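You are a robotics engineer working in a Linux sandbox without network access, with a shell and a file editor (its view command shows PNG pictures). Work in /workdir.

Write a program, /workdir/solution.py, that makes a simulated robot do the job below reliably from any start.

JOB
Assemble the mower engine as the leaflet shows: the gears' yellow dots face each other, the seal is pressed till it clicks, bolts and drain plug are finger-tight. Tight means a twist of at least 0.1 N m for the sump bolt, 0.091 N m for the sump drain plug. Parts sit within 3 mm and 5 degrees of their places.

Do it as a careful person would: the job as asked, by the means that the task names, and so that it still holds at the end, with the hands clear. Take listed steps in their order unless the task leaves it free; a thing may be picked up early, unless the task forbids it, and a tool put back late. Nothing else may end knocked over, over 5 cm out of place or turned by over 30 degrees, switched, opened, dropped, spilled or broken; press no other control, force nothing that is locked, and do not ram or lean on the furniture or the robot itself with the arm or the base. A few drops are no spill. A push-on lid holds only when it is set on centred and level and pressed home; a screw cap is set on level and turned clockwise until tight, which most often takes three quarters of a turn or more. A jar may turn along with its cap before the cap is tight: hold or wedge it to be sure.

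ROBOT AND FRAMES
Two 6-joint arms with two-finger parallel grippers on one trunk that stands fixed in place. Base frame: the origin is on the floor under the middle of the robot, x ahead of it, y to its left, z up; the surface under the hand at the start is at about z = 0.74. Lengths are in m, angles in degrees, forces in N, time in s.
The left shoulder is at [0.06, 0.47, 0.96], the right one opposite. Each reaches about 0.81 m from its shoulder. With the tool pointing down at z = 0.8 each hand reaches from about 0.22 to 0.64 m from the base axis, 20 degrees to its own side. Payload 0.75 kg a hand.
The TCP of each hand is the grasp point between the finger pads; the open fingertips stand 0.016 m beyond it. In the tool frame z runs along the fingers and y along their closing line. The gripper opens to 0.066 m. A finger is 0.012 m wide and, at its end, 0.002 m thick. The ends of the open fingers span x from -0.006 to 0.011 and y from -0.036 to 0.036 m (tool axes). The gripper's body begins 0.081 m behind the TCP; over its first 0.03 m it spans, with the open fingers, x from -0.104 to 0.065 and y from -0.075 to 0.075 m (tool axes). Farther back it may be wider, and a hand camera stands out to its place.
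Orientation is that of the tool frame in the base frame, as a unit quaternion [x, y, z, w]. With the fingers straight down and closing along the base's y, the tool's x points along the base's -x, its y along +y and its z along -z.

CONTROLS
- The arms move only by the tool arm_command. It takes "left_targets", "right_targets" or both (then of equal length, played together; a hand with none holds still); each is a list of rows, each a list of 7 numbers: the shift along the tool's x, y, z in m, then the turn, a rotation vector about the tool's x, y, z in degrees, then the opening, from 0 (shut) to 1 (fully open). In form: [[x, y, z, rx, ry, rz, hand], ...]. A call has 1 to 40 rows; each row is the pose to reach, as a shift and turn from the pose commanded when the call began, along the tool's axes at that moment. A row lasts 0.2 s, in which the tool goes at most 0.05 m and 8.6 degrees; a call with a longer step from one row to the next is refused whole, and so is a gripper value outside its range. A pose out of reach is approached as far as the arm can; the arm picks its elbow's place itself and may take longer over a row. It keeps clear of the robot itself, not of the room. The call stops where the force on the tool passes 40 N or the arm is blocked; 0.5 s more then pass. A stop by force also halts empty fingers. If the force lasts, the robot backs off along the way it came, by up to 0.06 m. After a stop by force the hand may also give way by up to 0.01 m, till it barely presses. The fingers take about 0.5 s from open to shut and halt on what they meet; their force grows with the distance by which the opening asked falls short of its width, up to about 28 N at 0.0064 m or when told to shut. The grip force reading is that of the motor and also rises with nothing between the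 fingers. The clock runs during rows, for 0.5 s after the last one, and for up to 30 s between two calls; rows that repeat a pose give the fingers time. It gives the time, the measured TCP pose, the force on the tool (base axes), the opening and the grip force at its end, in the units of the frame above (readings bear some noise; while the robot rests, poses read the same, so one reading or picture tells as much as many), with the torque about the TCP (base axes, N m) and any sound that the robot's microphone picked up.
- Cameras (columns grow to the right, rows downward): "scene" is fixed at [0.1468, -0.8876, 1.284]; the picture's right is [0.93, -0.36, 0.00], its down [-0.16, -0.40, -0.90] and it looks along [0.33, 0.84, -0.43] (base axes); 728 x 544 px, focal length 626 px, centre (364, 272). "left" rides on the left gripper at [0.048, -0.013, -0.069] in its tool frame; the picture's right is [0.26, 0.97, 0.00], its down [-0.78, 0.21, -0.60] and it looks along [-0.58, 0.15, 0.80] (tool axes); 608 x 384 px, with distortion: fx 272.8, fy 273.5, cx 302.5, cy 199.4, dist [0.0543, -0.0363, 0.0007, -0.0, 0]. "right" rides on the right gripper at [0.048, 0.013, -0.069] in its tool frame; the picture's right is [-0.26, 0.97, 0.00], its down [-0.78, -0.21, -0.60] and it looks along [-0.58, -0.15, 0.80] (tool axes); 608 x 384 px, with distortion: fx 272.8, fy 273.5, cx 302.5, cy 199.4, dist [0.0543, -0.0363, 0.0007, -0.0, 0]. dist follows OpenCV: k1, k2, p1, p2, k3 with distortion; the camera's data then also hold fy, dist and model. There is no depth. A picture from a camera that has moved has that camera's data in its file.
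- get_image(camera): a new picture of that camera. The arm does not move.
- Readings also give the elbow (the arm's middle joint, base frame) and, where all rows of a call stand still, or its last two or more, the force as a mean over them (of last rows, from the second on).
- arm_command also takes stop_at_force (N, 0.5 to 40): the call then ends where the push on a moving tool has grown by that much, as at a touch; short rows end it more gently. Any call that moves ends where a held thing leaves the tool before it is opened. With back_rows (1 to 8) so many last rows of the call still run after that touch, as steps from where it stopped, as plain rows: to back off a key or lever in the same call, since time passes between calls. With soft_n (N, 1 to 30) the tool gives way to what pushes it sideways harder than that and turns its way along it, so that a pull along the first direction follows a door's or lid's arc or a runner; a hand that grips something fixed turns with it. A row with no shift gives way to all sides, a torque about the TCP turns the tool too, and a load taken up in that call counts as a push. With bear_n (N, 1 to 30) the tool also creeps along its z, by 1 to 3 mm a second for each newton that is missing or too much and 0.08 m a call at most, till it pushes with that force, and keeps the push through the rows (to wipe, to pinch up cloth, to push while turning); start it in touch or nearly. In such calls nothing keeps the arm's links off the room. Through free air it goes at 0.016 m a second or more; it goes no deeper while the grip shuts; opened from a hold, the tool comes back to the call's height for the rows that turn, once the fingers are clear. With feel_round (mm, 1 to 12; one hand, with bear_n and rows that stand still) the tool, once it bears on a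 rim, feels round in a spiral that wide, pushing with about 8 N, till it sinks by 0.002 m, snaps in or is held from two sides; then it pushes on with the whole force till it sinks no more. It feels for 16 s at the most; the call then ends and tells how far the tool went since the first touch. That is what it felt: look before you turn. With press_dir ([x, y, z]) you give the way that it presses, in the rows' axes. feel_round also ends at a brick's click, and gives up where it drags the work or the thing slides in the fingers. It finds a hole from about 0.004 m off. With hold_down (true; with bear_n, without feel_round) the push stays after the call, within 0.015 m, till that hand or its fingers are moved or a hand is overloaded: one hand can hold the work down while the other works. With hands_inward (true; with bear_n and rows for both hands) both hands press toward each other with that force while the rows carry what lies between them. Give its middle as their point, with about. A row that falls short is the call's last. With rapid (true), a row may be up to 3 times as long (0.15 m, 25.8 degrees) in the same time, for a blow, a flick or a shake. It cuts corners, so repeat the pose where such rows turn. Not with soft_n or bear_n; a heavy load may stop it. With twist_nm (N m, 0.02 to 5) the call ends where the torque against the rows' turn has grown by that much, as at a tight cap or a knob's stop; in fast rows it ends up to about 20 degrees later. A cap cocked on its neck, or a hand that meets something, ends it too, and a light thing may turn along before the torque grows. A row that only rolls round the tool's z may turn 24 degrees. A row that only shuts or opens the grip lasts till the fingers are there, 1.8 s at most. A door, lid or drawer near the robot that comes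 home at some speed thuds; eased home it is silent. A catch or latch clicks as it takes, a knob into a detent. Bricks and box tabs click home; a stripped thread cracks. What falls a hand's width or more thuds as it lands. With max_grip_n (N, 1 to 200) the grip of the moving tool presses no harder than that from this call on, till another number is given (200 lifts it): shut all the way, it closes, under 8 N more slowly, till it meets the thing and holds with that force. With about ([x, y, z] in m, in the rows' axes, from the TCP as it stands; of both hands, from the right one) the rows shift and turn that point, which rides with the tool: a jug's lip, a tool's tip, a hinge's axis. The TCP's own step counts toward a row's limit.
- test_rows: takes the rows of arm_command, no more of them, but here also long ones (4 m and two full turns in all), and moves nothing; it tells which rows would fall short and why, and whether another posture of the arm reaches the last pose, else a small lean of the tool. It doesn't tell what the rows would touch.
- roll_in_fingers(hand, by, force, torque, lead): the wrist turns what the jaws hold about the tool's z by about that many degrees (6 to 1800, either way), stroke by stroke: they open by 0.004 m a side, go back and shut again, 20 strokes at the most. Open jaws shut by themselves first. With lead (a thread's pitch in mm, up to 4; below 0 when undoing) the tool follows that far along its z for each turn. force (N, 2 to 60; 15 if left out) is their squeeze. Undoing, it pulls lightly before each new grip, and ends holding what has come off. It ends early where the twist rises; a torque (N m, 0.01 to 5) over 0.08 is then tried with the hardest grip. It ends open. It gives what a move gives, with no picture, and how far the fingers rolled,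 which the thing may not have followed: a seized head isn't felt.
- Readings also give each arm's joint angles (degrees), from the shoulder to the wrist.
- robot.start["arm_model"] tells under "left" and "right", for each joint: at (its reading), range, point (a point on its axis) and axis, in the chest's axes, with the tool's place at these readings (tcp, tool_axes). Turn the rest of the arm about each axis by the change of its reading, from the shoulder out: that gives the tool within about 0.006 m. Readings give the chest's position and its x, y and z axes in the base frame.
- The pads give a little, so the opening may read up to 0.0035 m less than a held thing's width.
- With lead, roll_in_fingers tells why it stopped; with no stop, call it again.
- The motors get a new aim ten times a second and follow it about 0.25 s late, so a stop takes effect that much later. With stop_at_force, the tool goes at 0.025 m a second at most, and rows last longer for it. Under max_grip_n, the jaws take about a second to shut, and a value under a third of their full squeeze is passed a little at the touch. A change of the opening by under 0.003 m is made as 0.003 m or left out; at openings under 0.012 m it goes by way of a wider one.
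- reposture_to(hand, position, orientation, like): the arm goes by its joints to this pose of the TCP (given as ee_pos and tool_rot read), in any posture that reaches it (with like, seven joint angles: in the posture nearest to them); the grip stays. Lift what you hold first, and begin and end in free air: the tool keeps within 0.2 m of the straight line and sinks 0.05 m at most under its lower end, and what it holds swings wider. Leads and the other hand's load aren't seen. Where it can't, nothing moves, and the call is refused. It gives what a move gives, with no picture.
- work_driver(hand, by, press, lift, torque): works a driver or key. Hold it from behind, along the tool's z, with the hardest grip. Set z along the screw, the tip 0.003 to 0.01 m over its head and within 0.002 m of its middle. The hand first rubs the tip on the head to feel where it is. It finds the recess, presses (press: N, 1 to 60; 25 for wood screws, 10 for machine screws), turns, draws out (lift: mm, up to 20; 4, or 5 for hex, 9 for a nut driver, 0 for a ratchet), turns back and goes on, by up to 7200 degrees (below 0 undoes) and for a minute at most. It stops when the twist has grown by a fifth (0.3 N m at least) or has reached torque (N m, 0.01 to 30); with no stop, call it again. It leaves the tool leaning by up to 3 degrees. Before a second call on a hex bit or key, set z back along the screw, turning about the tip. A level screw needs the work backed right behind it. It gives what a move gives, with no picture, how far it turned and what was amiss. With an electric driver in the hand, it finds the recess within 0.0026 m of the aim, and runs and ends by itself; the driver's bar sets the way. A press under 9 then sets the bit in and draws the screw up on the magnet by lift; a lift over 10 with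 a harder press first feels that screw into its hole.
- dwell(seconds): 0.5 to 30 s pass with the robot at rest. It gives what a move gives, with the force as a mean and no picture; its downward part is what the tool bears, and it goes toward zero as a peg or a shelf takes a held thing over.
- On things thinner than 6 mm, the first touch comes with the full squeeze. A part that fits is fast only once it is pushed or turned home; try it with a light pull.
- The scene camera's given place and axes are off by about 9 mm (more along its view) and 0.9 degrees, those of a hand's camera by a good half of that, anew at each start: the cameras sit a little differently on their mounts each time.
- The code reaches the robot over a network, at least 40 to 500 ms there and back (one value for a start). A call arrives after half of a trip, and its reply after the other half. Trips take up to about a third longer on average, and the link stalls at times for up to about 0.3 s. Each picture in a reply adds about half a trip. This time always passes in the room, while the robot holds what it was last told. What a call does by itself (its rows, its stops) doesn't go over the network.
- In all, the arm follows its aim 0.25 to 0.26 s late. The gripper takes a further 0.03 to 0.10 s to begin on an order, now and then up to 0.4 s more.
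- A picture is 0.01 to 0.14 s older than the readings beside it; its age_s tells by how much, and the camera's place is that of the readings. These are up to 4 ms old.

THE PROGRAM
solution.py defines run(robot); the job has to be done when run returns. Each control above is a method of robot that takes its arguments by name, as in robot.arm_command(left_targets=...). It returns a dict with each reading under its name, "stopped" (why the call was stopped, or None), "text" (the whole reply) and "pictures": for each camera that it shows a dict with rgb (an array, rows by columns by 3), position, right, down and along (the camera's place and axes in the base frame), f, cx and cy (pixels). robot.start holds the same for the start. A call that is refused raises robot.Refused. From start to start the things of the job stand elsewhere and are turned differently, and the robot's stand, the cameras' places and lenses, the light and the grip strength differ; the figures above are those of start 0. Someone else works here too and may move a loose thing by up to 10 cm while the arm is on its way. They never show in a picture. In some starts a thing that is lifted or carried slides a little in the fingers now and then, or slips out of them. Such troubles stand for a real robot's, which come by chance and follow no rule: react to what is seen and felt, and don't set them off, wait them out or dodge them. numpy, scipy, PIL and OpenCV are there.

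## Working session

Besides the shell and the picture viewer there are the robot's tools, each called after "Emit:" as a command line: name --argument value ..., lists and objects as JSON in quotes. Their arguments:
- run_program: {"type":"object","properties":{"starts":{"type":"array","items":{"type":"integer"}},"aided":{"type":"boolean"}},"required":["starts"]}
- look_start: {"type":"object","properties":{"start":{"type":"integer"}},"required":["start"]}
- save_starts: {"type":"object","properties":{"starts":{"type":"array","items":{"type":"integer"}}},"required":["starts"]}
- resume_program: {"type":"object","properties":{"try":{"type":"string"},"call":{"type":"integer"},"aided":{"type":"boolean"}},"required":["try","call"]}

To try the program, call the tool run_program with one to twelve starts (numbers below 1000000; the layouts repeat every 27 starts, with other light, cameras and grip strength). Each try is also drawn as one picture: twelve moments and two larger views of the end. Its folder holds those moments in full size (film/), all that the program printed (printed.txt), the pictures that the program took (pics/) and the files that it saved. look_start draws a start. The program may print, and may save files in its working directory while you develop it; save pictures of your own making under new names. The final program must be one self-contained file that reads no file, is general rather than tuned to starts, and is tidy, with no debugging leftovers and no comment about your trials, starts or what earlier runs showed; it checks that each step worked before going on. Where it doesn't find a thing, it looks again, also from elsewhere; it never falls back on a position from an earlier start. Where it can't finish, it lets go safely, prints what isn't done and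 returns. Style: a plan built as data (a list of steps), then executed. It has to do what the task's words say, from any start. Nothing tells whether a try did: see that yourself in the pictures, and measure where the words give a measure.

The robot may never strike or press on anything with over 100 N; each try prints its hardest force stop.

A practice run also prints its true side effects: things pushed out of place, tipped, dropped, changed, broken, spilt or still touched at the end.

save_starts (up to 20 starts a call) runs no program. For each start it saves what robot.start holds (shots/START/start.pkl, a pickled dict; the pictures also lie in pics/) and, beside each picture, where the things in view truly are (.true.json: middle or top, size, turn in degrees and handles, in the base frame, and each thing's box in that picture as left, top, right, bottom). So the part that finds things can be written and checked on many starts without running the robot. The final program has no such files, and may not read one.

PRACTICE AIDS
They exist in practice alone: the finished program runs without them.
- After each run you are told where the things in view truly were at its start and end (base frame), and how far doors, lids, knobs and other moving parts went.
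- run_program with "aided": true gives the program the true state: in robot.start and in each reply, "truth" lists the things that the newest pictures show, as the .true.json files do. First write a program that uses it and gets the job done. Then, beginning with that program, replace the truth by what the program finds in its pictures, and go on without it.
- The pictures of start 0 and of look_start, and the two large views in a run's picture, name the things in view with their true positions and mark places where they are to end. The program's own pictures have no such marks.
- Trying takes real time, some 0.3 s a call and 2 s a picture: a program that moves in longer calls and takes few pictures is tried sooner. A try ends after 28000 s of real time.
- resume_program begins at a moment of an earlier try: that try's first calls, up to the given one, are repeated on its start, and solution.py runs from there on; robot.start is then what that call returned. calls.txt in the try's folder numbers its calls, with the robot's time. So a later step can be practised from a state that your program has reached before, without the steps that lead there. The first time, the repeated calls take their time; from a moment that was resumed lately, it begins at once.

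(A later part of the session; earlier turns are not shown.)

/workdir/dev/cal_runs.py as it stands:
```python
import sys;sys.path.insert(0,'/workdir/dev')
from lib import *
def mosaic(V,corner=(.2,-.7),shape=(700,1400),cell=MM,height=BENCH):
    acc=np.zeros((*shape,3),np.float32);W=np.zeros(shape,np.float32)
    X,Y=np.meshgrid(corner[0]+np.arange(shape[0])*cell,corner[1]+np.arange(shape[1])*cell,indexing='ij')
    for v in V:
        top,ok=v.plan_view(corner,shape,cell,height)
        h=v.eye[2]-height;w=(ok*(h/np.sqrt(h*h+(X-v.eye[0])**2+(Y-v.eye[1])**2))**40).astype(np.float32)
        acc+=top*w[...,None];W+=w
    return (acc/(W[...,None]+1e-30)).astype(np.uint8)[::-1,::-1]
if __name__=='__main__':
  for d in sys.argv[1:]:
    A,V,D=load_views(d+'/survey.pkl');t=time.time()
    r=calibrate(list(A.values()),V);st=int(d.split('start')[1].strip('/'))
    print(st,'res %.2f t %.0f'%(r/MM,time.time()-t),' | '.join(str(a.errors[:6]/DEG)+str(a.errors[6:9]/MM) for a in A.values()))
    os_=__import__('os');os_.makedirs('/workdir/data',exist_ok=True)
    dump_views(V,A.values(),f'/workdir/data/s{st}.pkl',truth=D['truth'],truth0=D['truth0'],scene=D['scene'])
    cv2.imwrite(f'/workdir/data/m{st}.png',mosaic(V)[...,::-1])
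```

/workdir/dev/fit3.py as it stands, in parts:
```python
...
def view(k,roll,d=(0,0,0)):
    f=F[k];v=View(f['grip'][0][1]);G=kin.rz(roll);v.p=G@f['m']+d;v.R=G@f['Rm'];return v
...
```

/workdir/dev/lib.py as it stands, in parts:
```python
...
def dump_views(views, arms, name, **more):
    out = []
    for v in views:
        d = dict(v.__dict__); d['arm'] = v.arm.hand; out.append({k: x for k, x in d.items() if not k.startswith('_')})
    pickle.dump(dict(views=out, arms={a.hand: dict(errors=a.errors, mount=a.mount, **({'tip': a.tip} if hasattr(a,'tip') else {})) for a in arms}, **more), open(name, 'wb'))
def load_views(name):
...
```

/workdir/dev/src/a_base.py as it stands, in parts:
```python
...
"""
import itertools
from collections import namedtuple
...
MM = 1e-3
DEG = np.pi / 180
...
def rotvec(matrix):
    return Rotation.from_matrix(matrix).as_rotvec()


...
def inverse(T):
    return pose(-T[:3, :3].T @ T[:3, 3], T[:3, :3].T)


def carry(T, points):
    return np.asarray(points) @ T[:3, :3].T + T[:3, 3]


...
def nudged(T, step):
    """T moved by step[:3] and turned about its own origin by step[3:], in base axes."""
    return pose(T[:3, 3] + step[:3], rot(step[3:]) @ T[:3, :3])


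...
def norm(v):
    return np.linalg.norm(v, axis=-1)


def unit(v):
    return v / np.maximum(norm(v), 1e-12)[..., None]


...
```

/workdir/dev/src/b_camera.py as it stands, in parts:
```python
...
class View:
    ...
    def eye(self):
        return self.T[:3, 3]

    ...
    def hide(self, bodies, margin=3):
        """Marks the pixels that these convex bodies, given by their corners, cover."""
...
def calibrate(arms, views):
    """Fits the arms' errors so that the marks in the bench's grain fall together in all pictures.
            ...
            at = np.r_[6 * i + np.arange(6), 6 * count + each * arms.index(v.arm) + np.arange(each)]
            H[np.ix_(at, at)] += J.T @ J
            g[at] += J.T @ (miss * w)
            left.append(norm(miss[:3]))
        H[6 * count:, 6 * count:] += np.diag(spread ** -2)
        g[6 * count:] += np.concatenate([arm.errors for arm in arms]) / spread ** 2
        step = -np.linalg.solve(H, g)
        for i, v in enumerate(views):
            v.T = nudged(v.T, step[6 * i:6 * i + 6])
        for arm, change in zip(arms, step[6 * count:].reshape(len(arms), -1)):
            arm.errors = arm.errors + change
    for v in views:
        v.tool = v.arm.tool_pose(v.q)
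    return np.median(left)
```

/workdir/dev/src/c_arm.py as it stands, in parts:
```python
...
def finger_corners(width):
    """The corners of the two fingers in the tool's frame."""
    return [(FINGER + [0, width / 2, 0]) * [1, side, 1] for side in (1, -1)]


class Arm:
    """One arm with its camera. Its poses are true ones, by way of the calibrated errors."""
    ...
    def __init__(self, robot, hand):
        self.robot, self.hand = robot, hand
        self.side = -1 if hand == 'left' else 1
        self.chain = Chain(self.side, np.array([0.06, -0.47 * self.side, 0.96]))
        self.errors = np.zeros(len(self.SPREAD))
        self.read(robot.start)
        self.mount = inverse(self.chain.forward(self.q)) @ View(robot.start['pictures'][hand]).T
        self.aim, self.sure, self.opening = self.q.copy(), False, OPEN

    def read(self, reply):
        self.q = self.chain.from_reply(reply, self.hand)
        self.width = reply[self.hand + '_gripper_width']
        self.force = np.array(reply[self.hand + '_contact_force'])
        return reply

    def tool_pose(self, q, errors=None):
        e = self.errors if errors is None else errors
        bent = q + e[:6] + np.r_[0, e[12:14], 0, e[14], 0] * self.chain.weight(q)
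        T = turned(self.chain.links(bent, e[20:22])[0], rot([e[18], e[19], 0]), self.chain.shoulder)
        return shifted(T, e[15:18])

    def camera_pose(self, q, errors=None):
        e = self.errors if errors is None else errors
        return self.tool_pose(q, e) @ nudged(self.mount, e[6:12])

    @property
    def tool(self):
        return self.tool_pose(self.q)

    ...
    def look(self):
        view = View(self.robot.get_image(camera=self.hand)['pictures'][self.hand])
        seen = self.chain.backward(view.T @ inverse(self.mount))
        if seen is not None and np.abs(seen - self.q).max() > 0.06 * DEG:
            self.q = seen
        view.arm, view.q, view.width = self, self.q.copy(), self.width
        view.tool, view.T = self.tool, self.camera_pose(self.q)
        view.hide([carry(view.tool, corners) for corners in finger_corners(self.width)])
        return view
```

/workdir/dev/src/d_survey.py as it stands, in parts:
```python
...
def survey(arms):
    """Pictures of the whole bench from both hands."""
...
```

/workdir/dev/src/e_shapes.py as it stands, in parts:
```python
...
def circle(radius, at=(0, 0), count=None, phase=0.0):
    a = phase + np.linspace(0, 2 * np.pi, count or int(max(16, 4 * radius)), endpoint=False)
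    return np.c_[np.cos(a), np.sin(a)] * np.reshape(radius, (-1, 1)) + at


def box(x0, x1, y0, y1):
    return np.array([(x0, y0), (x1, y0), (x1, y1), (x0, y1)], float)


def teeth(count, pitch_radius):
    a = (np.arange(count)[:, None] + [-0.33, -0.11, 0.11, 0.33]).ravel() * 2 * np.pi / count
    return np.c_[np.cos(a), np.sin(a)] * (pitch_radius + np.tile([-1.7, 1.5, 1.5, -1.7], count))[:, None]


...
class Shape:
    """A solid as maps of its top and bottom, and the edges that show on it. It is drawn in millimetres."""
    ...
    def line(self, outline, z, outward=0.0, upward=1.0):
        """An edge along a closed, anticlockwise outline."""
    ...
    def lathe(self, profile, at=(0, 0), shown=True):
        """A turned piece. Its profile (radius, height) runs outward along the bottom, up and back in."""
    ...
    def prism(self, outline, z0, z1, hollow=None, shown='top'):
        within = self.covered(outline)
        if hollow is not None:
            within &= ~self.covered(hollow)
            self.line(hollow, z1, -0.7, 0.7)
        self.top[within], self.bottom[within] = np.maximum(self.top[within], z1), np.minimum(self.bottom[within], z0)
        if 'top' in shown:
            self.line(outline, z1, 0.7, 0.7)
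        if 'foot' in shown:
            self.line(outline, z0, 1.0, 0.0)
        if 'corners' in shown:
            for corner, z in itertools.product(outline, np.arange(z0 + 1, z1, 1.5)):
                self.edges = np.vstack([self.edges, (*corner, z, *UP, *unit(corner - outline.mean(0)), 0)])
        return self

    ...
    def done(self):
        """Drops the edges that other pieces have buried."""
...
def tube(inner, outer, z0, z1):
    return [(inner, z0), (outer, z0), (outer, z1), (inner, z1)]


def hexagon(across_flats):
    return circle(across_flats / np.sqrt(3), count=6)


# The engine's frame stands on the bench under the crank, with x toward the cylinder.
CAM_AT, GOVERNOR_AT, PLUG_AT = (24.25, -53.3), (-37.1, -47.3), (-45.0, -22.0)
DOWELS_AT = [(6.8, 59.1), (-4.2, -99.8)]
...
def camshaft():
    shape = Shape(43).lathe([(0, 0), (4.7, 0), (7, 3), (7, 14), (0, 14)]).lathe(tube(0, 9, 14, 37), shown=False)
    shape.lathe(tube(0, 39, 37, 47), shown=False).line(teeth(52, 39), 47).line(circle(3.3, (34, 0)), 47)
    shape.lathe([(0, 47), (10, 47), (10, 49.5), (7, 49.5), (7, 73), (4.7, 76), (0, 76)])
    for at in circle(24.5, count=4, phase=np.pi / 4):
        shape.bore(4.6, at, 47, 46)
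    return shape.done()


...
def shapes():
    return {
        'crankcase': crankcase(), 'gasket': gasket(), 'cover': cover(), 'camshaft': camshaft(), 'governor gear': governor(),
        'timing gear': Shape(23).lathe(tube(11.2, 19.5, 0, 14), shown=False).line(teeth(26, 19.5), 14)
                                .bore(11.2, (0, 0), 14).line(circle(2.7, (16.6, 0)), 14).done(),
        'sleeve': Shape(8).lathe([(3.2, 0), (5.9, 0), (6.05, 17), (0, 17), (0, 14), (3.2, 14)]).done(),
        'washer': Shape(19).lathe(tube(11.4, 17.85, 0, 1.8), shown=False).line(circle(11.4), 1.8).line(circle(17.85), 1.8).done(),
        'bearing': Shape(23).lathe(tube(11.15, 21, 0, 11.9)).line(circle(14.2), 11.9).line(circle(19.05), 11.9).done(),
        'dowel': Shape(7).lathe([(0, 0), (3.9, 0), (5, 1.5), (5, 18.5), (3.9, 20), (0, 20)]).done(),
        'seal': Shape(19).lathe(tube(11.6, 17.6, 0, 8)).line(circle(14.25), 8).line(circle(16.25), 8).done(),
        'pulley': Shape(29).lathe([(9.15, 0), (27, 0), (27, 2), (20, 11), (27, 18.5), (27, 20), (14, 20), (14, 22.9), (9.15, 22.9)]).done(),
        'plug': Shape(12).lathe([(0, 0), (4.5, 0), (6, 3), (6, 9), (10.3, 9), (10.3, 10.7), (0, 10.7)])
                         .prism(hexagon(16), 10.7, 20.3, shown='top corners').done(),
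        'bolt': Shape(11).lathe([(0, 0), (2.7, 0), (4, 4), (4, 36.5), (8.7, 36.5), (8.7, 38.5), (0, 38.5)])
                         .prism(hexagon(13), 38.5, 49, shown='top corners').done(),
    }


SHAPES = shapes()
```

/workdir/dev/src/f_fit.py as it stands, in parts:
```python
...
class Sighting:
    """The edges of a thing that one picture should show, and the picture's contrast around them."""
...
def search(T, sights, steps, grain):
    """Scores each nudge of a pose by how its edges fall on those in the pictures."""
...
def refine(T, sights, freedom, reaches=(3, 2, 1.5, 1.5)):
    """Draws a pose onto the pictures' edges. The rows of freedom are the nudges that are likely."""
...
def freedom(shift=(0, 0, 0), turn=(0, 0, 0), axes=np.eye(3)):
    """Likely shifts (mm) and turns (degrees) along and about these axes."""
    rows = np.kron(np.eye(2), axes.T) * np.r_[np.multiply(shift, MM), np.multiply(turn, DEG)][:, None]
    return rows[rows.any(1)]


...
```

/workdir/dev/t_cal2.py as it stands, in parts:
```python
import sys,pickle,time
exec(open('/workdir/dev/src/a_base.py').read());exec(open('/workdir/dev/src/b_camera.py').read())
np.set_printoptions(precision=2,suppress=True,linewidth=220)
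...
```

View /workdir/v/a.png

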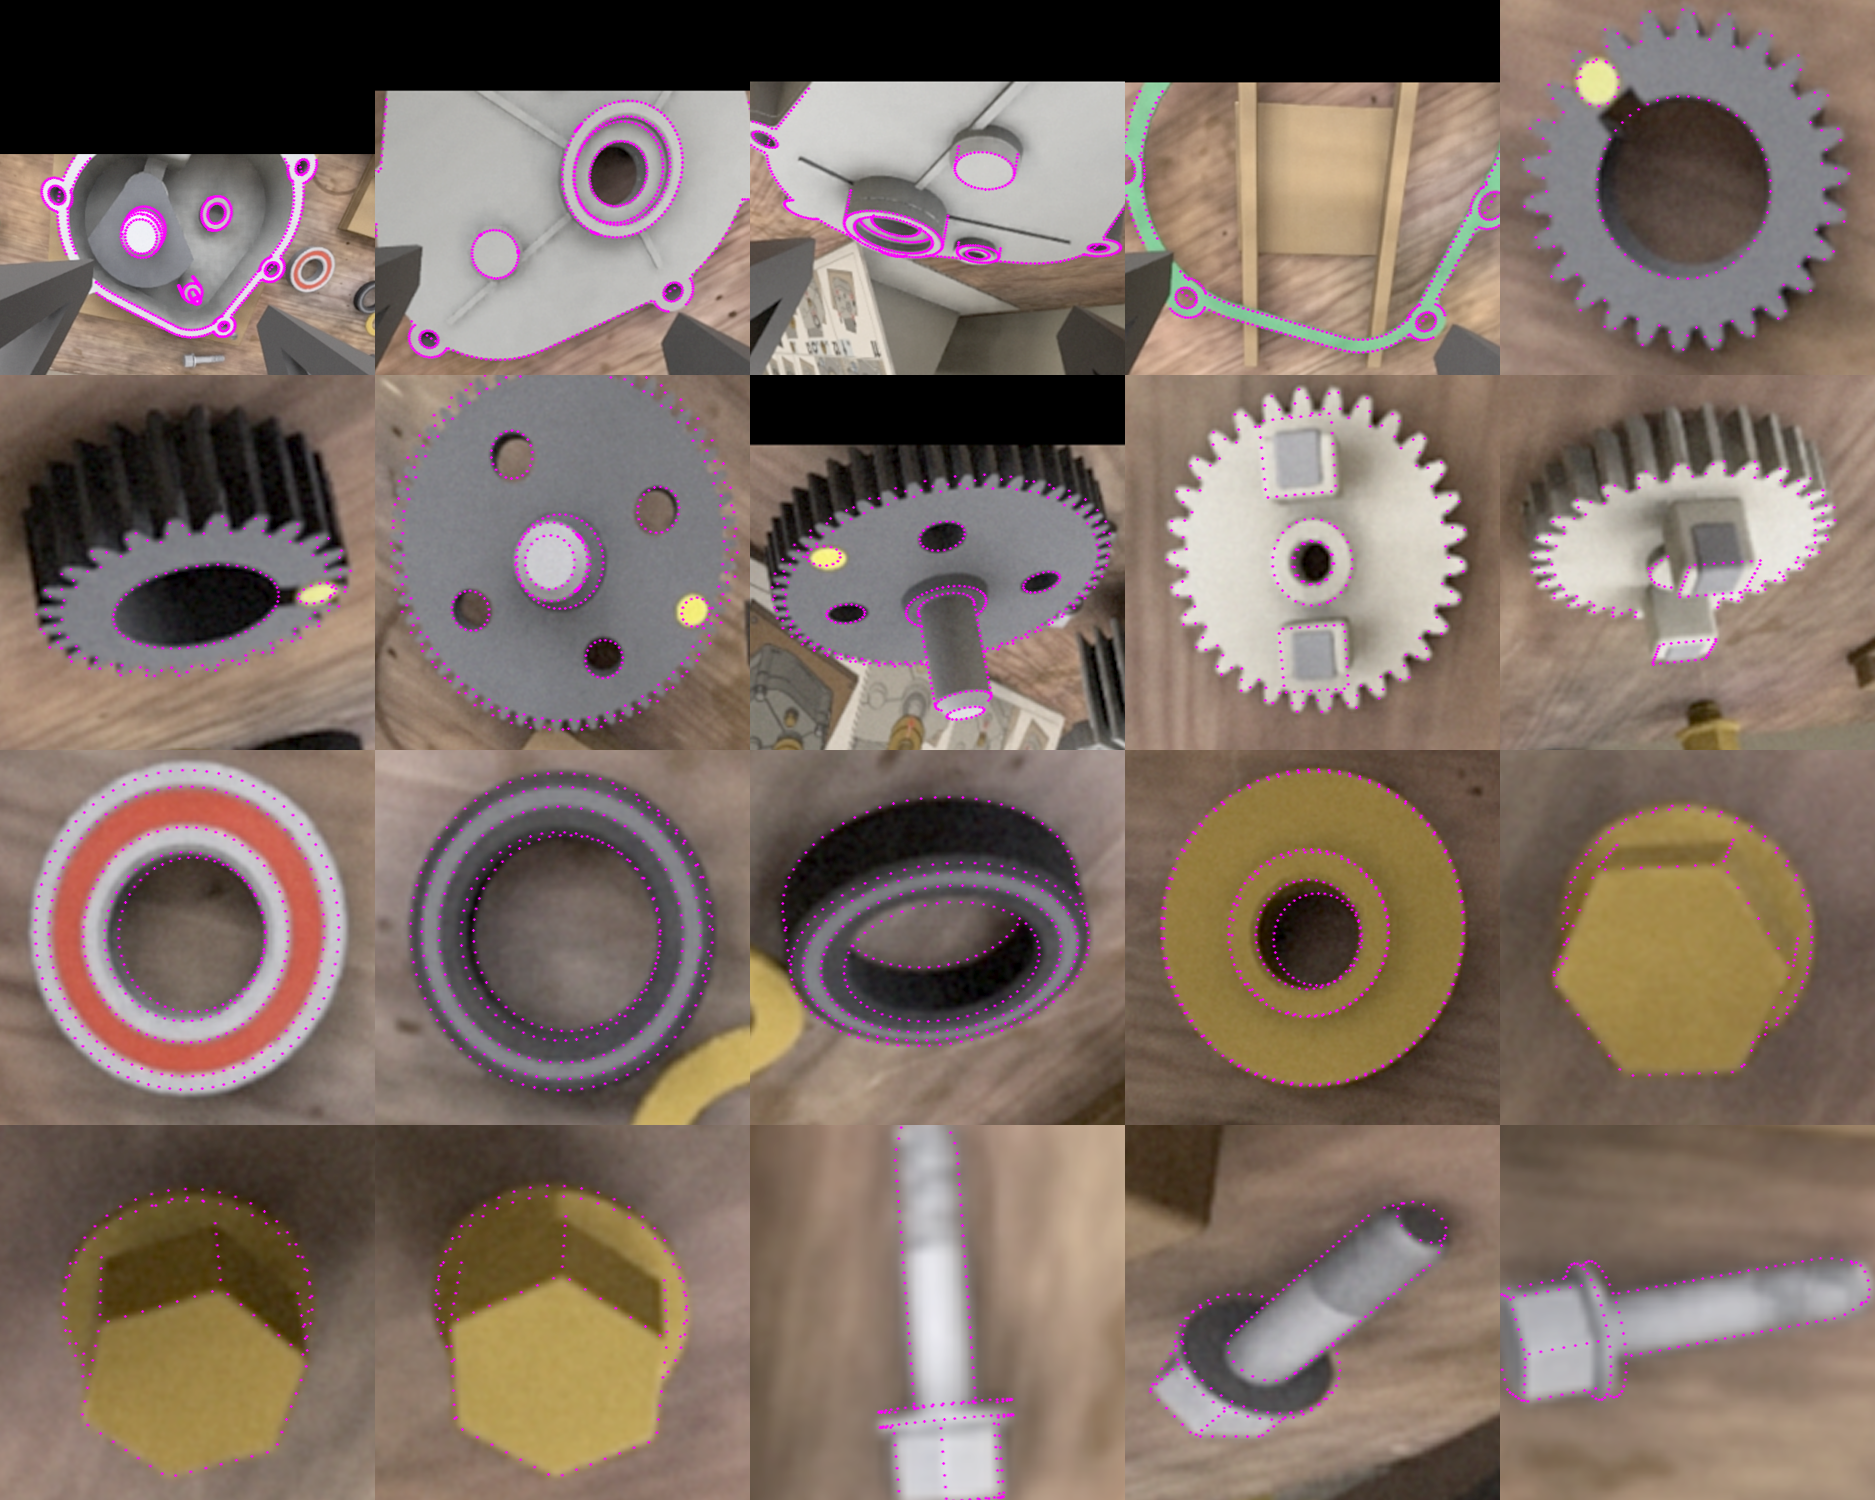

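```bash
cd /workdir; python - <<'E'
s=open('dev/src/e_shapes.py').read()
s=s.replace("(-45.0, -22.0)","(-46.25, -19.45)")
s=s.replace("def teeth(count, pitch_radius):\n    a = (np.arange(count)[:, None] + [","def teeth(count, pitch_radius, phase=0.0):\n    a = (np.arange(count)[:, None] + phase + [")
s=s.replace("teeth(52, 39)","teeth(52, 39, 0.5)")
s=s.replace("tube(11.15, 21, 0, 11.9)","tube(11.15, 22, 0, 12)").replace("circle(14.2), 11.9","circle(14.2), 12").replace("circle(19.05), 11.9","circle(19.05), 12")
s=s.replace("Shape(19).lathe(tube(11.6, 17.6, 0, 8))","Shape(19).lathe([(11.3, 0), (17, 0), (17.9, 1), (17.9, 7.5), (17.5, 8), (12.5, 8), (11.3, 5)])")
s=s.replace("(6, 9), (10.3, 9), (10.3, 10.7), (0, 10.7)])","(6, 8.6), (10.3, 8.6), (10.3, 10.2), (0, 10.2)])").replace("hexagon(16), 10.7, 20.3, shown='top corners'","hexagon(16), 10.2, 19.8, shown='top corners foot'")
s=s.replace("(4, 36.5), (8.7, 36.5), (8.7, 38.5), (0, 38.5)])","(4, 37), (8.5, 37), (8.5, 38.7), (0, 38.7)])").replace("hexagon(13), 38.5, 49","hexagon(13), 38.7, 49")
s=s.replace("self.line(outline, z0, 1.0, 0.0)","self.line(outline, z0, 0.9, 0.4)")
s=s.replace("        'plug':","        'rack': Shape(132).prism(box(-38.5, 38.5, -128, 128), 0, 12).prism(box(6, 38.5, -35, 128), 12, 24).done(),\n        'plug':")
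open('dev/src/e_shapes.py','w').write(s)
s=open('dev/src/c_arm.py').read()
s=s.replace("        self.errors = np.zeros(len(self.SPREAD))\n","        self.errors, self.tips = np.zeros(len(self.SPREAD)), np.eye(4)\n")
s=s.replace('''    def tool_pose(self, q, errors=None):
        e = self.errors if errors is None else errors
        bent''','''    def hand_pose(self, q, e):
        bent''')
s=s.replace('''        return self.tool_pose(q, e) @ nudged(self.mount, e[6:12])
''','''        return self.hand_pose(q, e) @ nudged(self.mount, e[6:12])

    def tool_pose(self, q):
        return self.hand_pose(q, self.errors) @ self.tips
''')
s=s.replace('''        view.tool, view.T = self.tool, self.camera_pose(self.q)
        view.hide([carry(view.tool, corners) for corners in finger_corners(self.width)])
        return view
''','''        return self.place(view)

    def place(self, view):
        view.tool, view.T = self.tool_pose(view.q), self.camera_pose(view.q)
        view.hide([carry(view.tool, corners) for corners in finger_corners(view.width)])
        return view
''')
open('dev/src/c_arm.py','w').write(s)
s=open('dev/src/b_camera.py').read()
s=s.replace('''    for v in views:
        v.tool = v.arm.tool_pose(v.q)
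    return''','''    for v in views:
        v.arm.place(v)
    return''')
s=s.replace('''            v.T = nudged(v.T, step[6 * i:6 * i + 6])
''','''            v.T = nudged(v.T, step[6 * i:6 * i + 6])
''').replace('''        for arm, change in zip(arms, step[6 * count:].reshape(len(arms), -1)):
            arm.errors = arm.errors + change
''','''        for arm, change in zip(arms, step[6 * count:].reshape(len(arms), -1)):
            arm.errors = arm.errors + change
        for i, v in enumerate(views):
            if norm(v.eye - v.arm.camera_pose(v.q)[:3, 3]) > 2 * MM * loose:
                v.arm.place(v)
                pairs = {pair: rays for pair, rays in pairs.items() if i not in pair}
''')
open('dev/src/b_camera.py','w').write(s)
s=open('dev/lib.py').read()
s=s.replace("{'tip': a.tip} if hasattr(a,'tip') else {}","{'tips': a.tips}")
open('dev/lib.py','w').write(s)
E
cat >> dev/src/f_fit.py <<'E'


class Fingertips:
    """The edges of the open fingers that stand out in their own camera's pictures."""

    def __init__(self, view):
        ends = np.array([corners[[[0, 1], [2, 5], [3, 7]]] for corners in finger_corners(view.width)]).reshape(-1, 2, 3)
        along = np.repeat(ends[:, 1] - ends[:, 0], 20, 0)
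        self.edges = np.repeat(ends[:, 0], 20, 0) + along * np.tile(np.linspace(0.05, 0.8, 20), 6)[:, None], unit(along)
        self.T, self.middle, self.shape = view.tool, view.tool[:3, 3], self

    def outline(self, eye):
        return self.edges


def find_fingertips(arm, views):
    """Places the fingers in front of their camera; they are what stays sharp in the mean of its pictures."""
    own = [v for v in views if v.arm is arm]
    mean = copy.copy(own[-1])
    mean.rgb, mean.hidden = sum(v.rgb.astype(np.float32) for v in own) / len(own), None
    sights = [Sighting(Fingertips(mean), mean, (), 6 * MM)]
    steps = np.array(list(itertools.product(np.arange(-3, 3.1, 0.5) * MM, repeat=3))) @ np.eye(6)[:3]
    T = nudged(mean.tool, steps[search(mean.tool, sights, steps, 0.5 * MM).argmax()])
    T = refine(T, sights, freedom((2, 2, 2), (0, 0, 0.1), T[:3, :3]))
    arm.tips = arm.tips @ inverse(mean.tool) @ T
    for v in own:
        arm.place(v)
E
sed -i 's/^import itertools/import copy\nimport itertools/' dev/src/a_base.py
python - <<'E'
s=open('/workdir/dev/cal_runs.py').read()
s=s.replace("    print(st,'res","    for a in A.values(): find_fingertips(a,V)\n    print(st,'res").replace("str(a.errors[:6]/DEG)+str(a.errors[6:9]/MM)","str(a.tips[:3,3]/MM)+'%.2f'%(rotvec(a.tips[:3,:3])[2]/DEG)")
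s=s.replace("    r=calibrate(list","    for v in V: v.arm.place(v)\n    r=calibrate(list")
open('/workdir/dev/cal_runs.py','w').write(s)
E
cat > dev/x_survey.py <<'E'
import sys; sys.path.insert(0,'/workdir/dev')
import os; os.environ['OMP_NUM_THREADS']='1'
from lib import *
def run(robot):
    arms=[Arm(robot,h) for h in ('left','right')]
    V=survey(arms)
    last=robot.get_image(camera='scene')
    dump_views(V,arms,'survey.pkl',truth=[last.get('truth')],truth0=robot.start.get('truth'),scene=robot.start['pictures']['scene'])
E
cp dev/x_survey.py solution.py
export OMP_NUM_THREADS=1 OPENBLAS_NUM_THREADS=1; python dev/cal_runs.py runs/011_start0 & python dev/cal_runs.py runs/011_start1; wait
```

```text
1 res 0.16 t 10 [-0.09  0.03 -0.5 ]0.14 | [ 0.61 -0.52 -0.61]-0.20
0 res 0.12 t 10 [-0.11  0.22 -1.26]-0.03 | [ 0.1  -0.95 -0.76]-0.01
```

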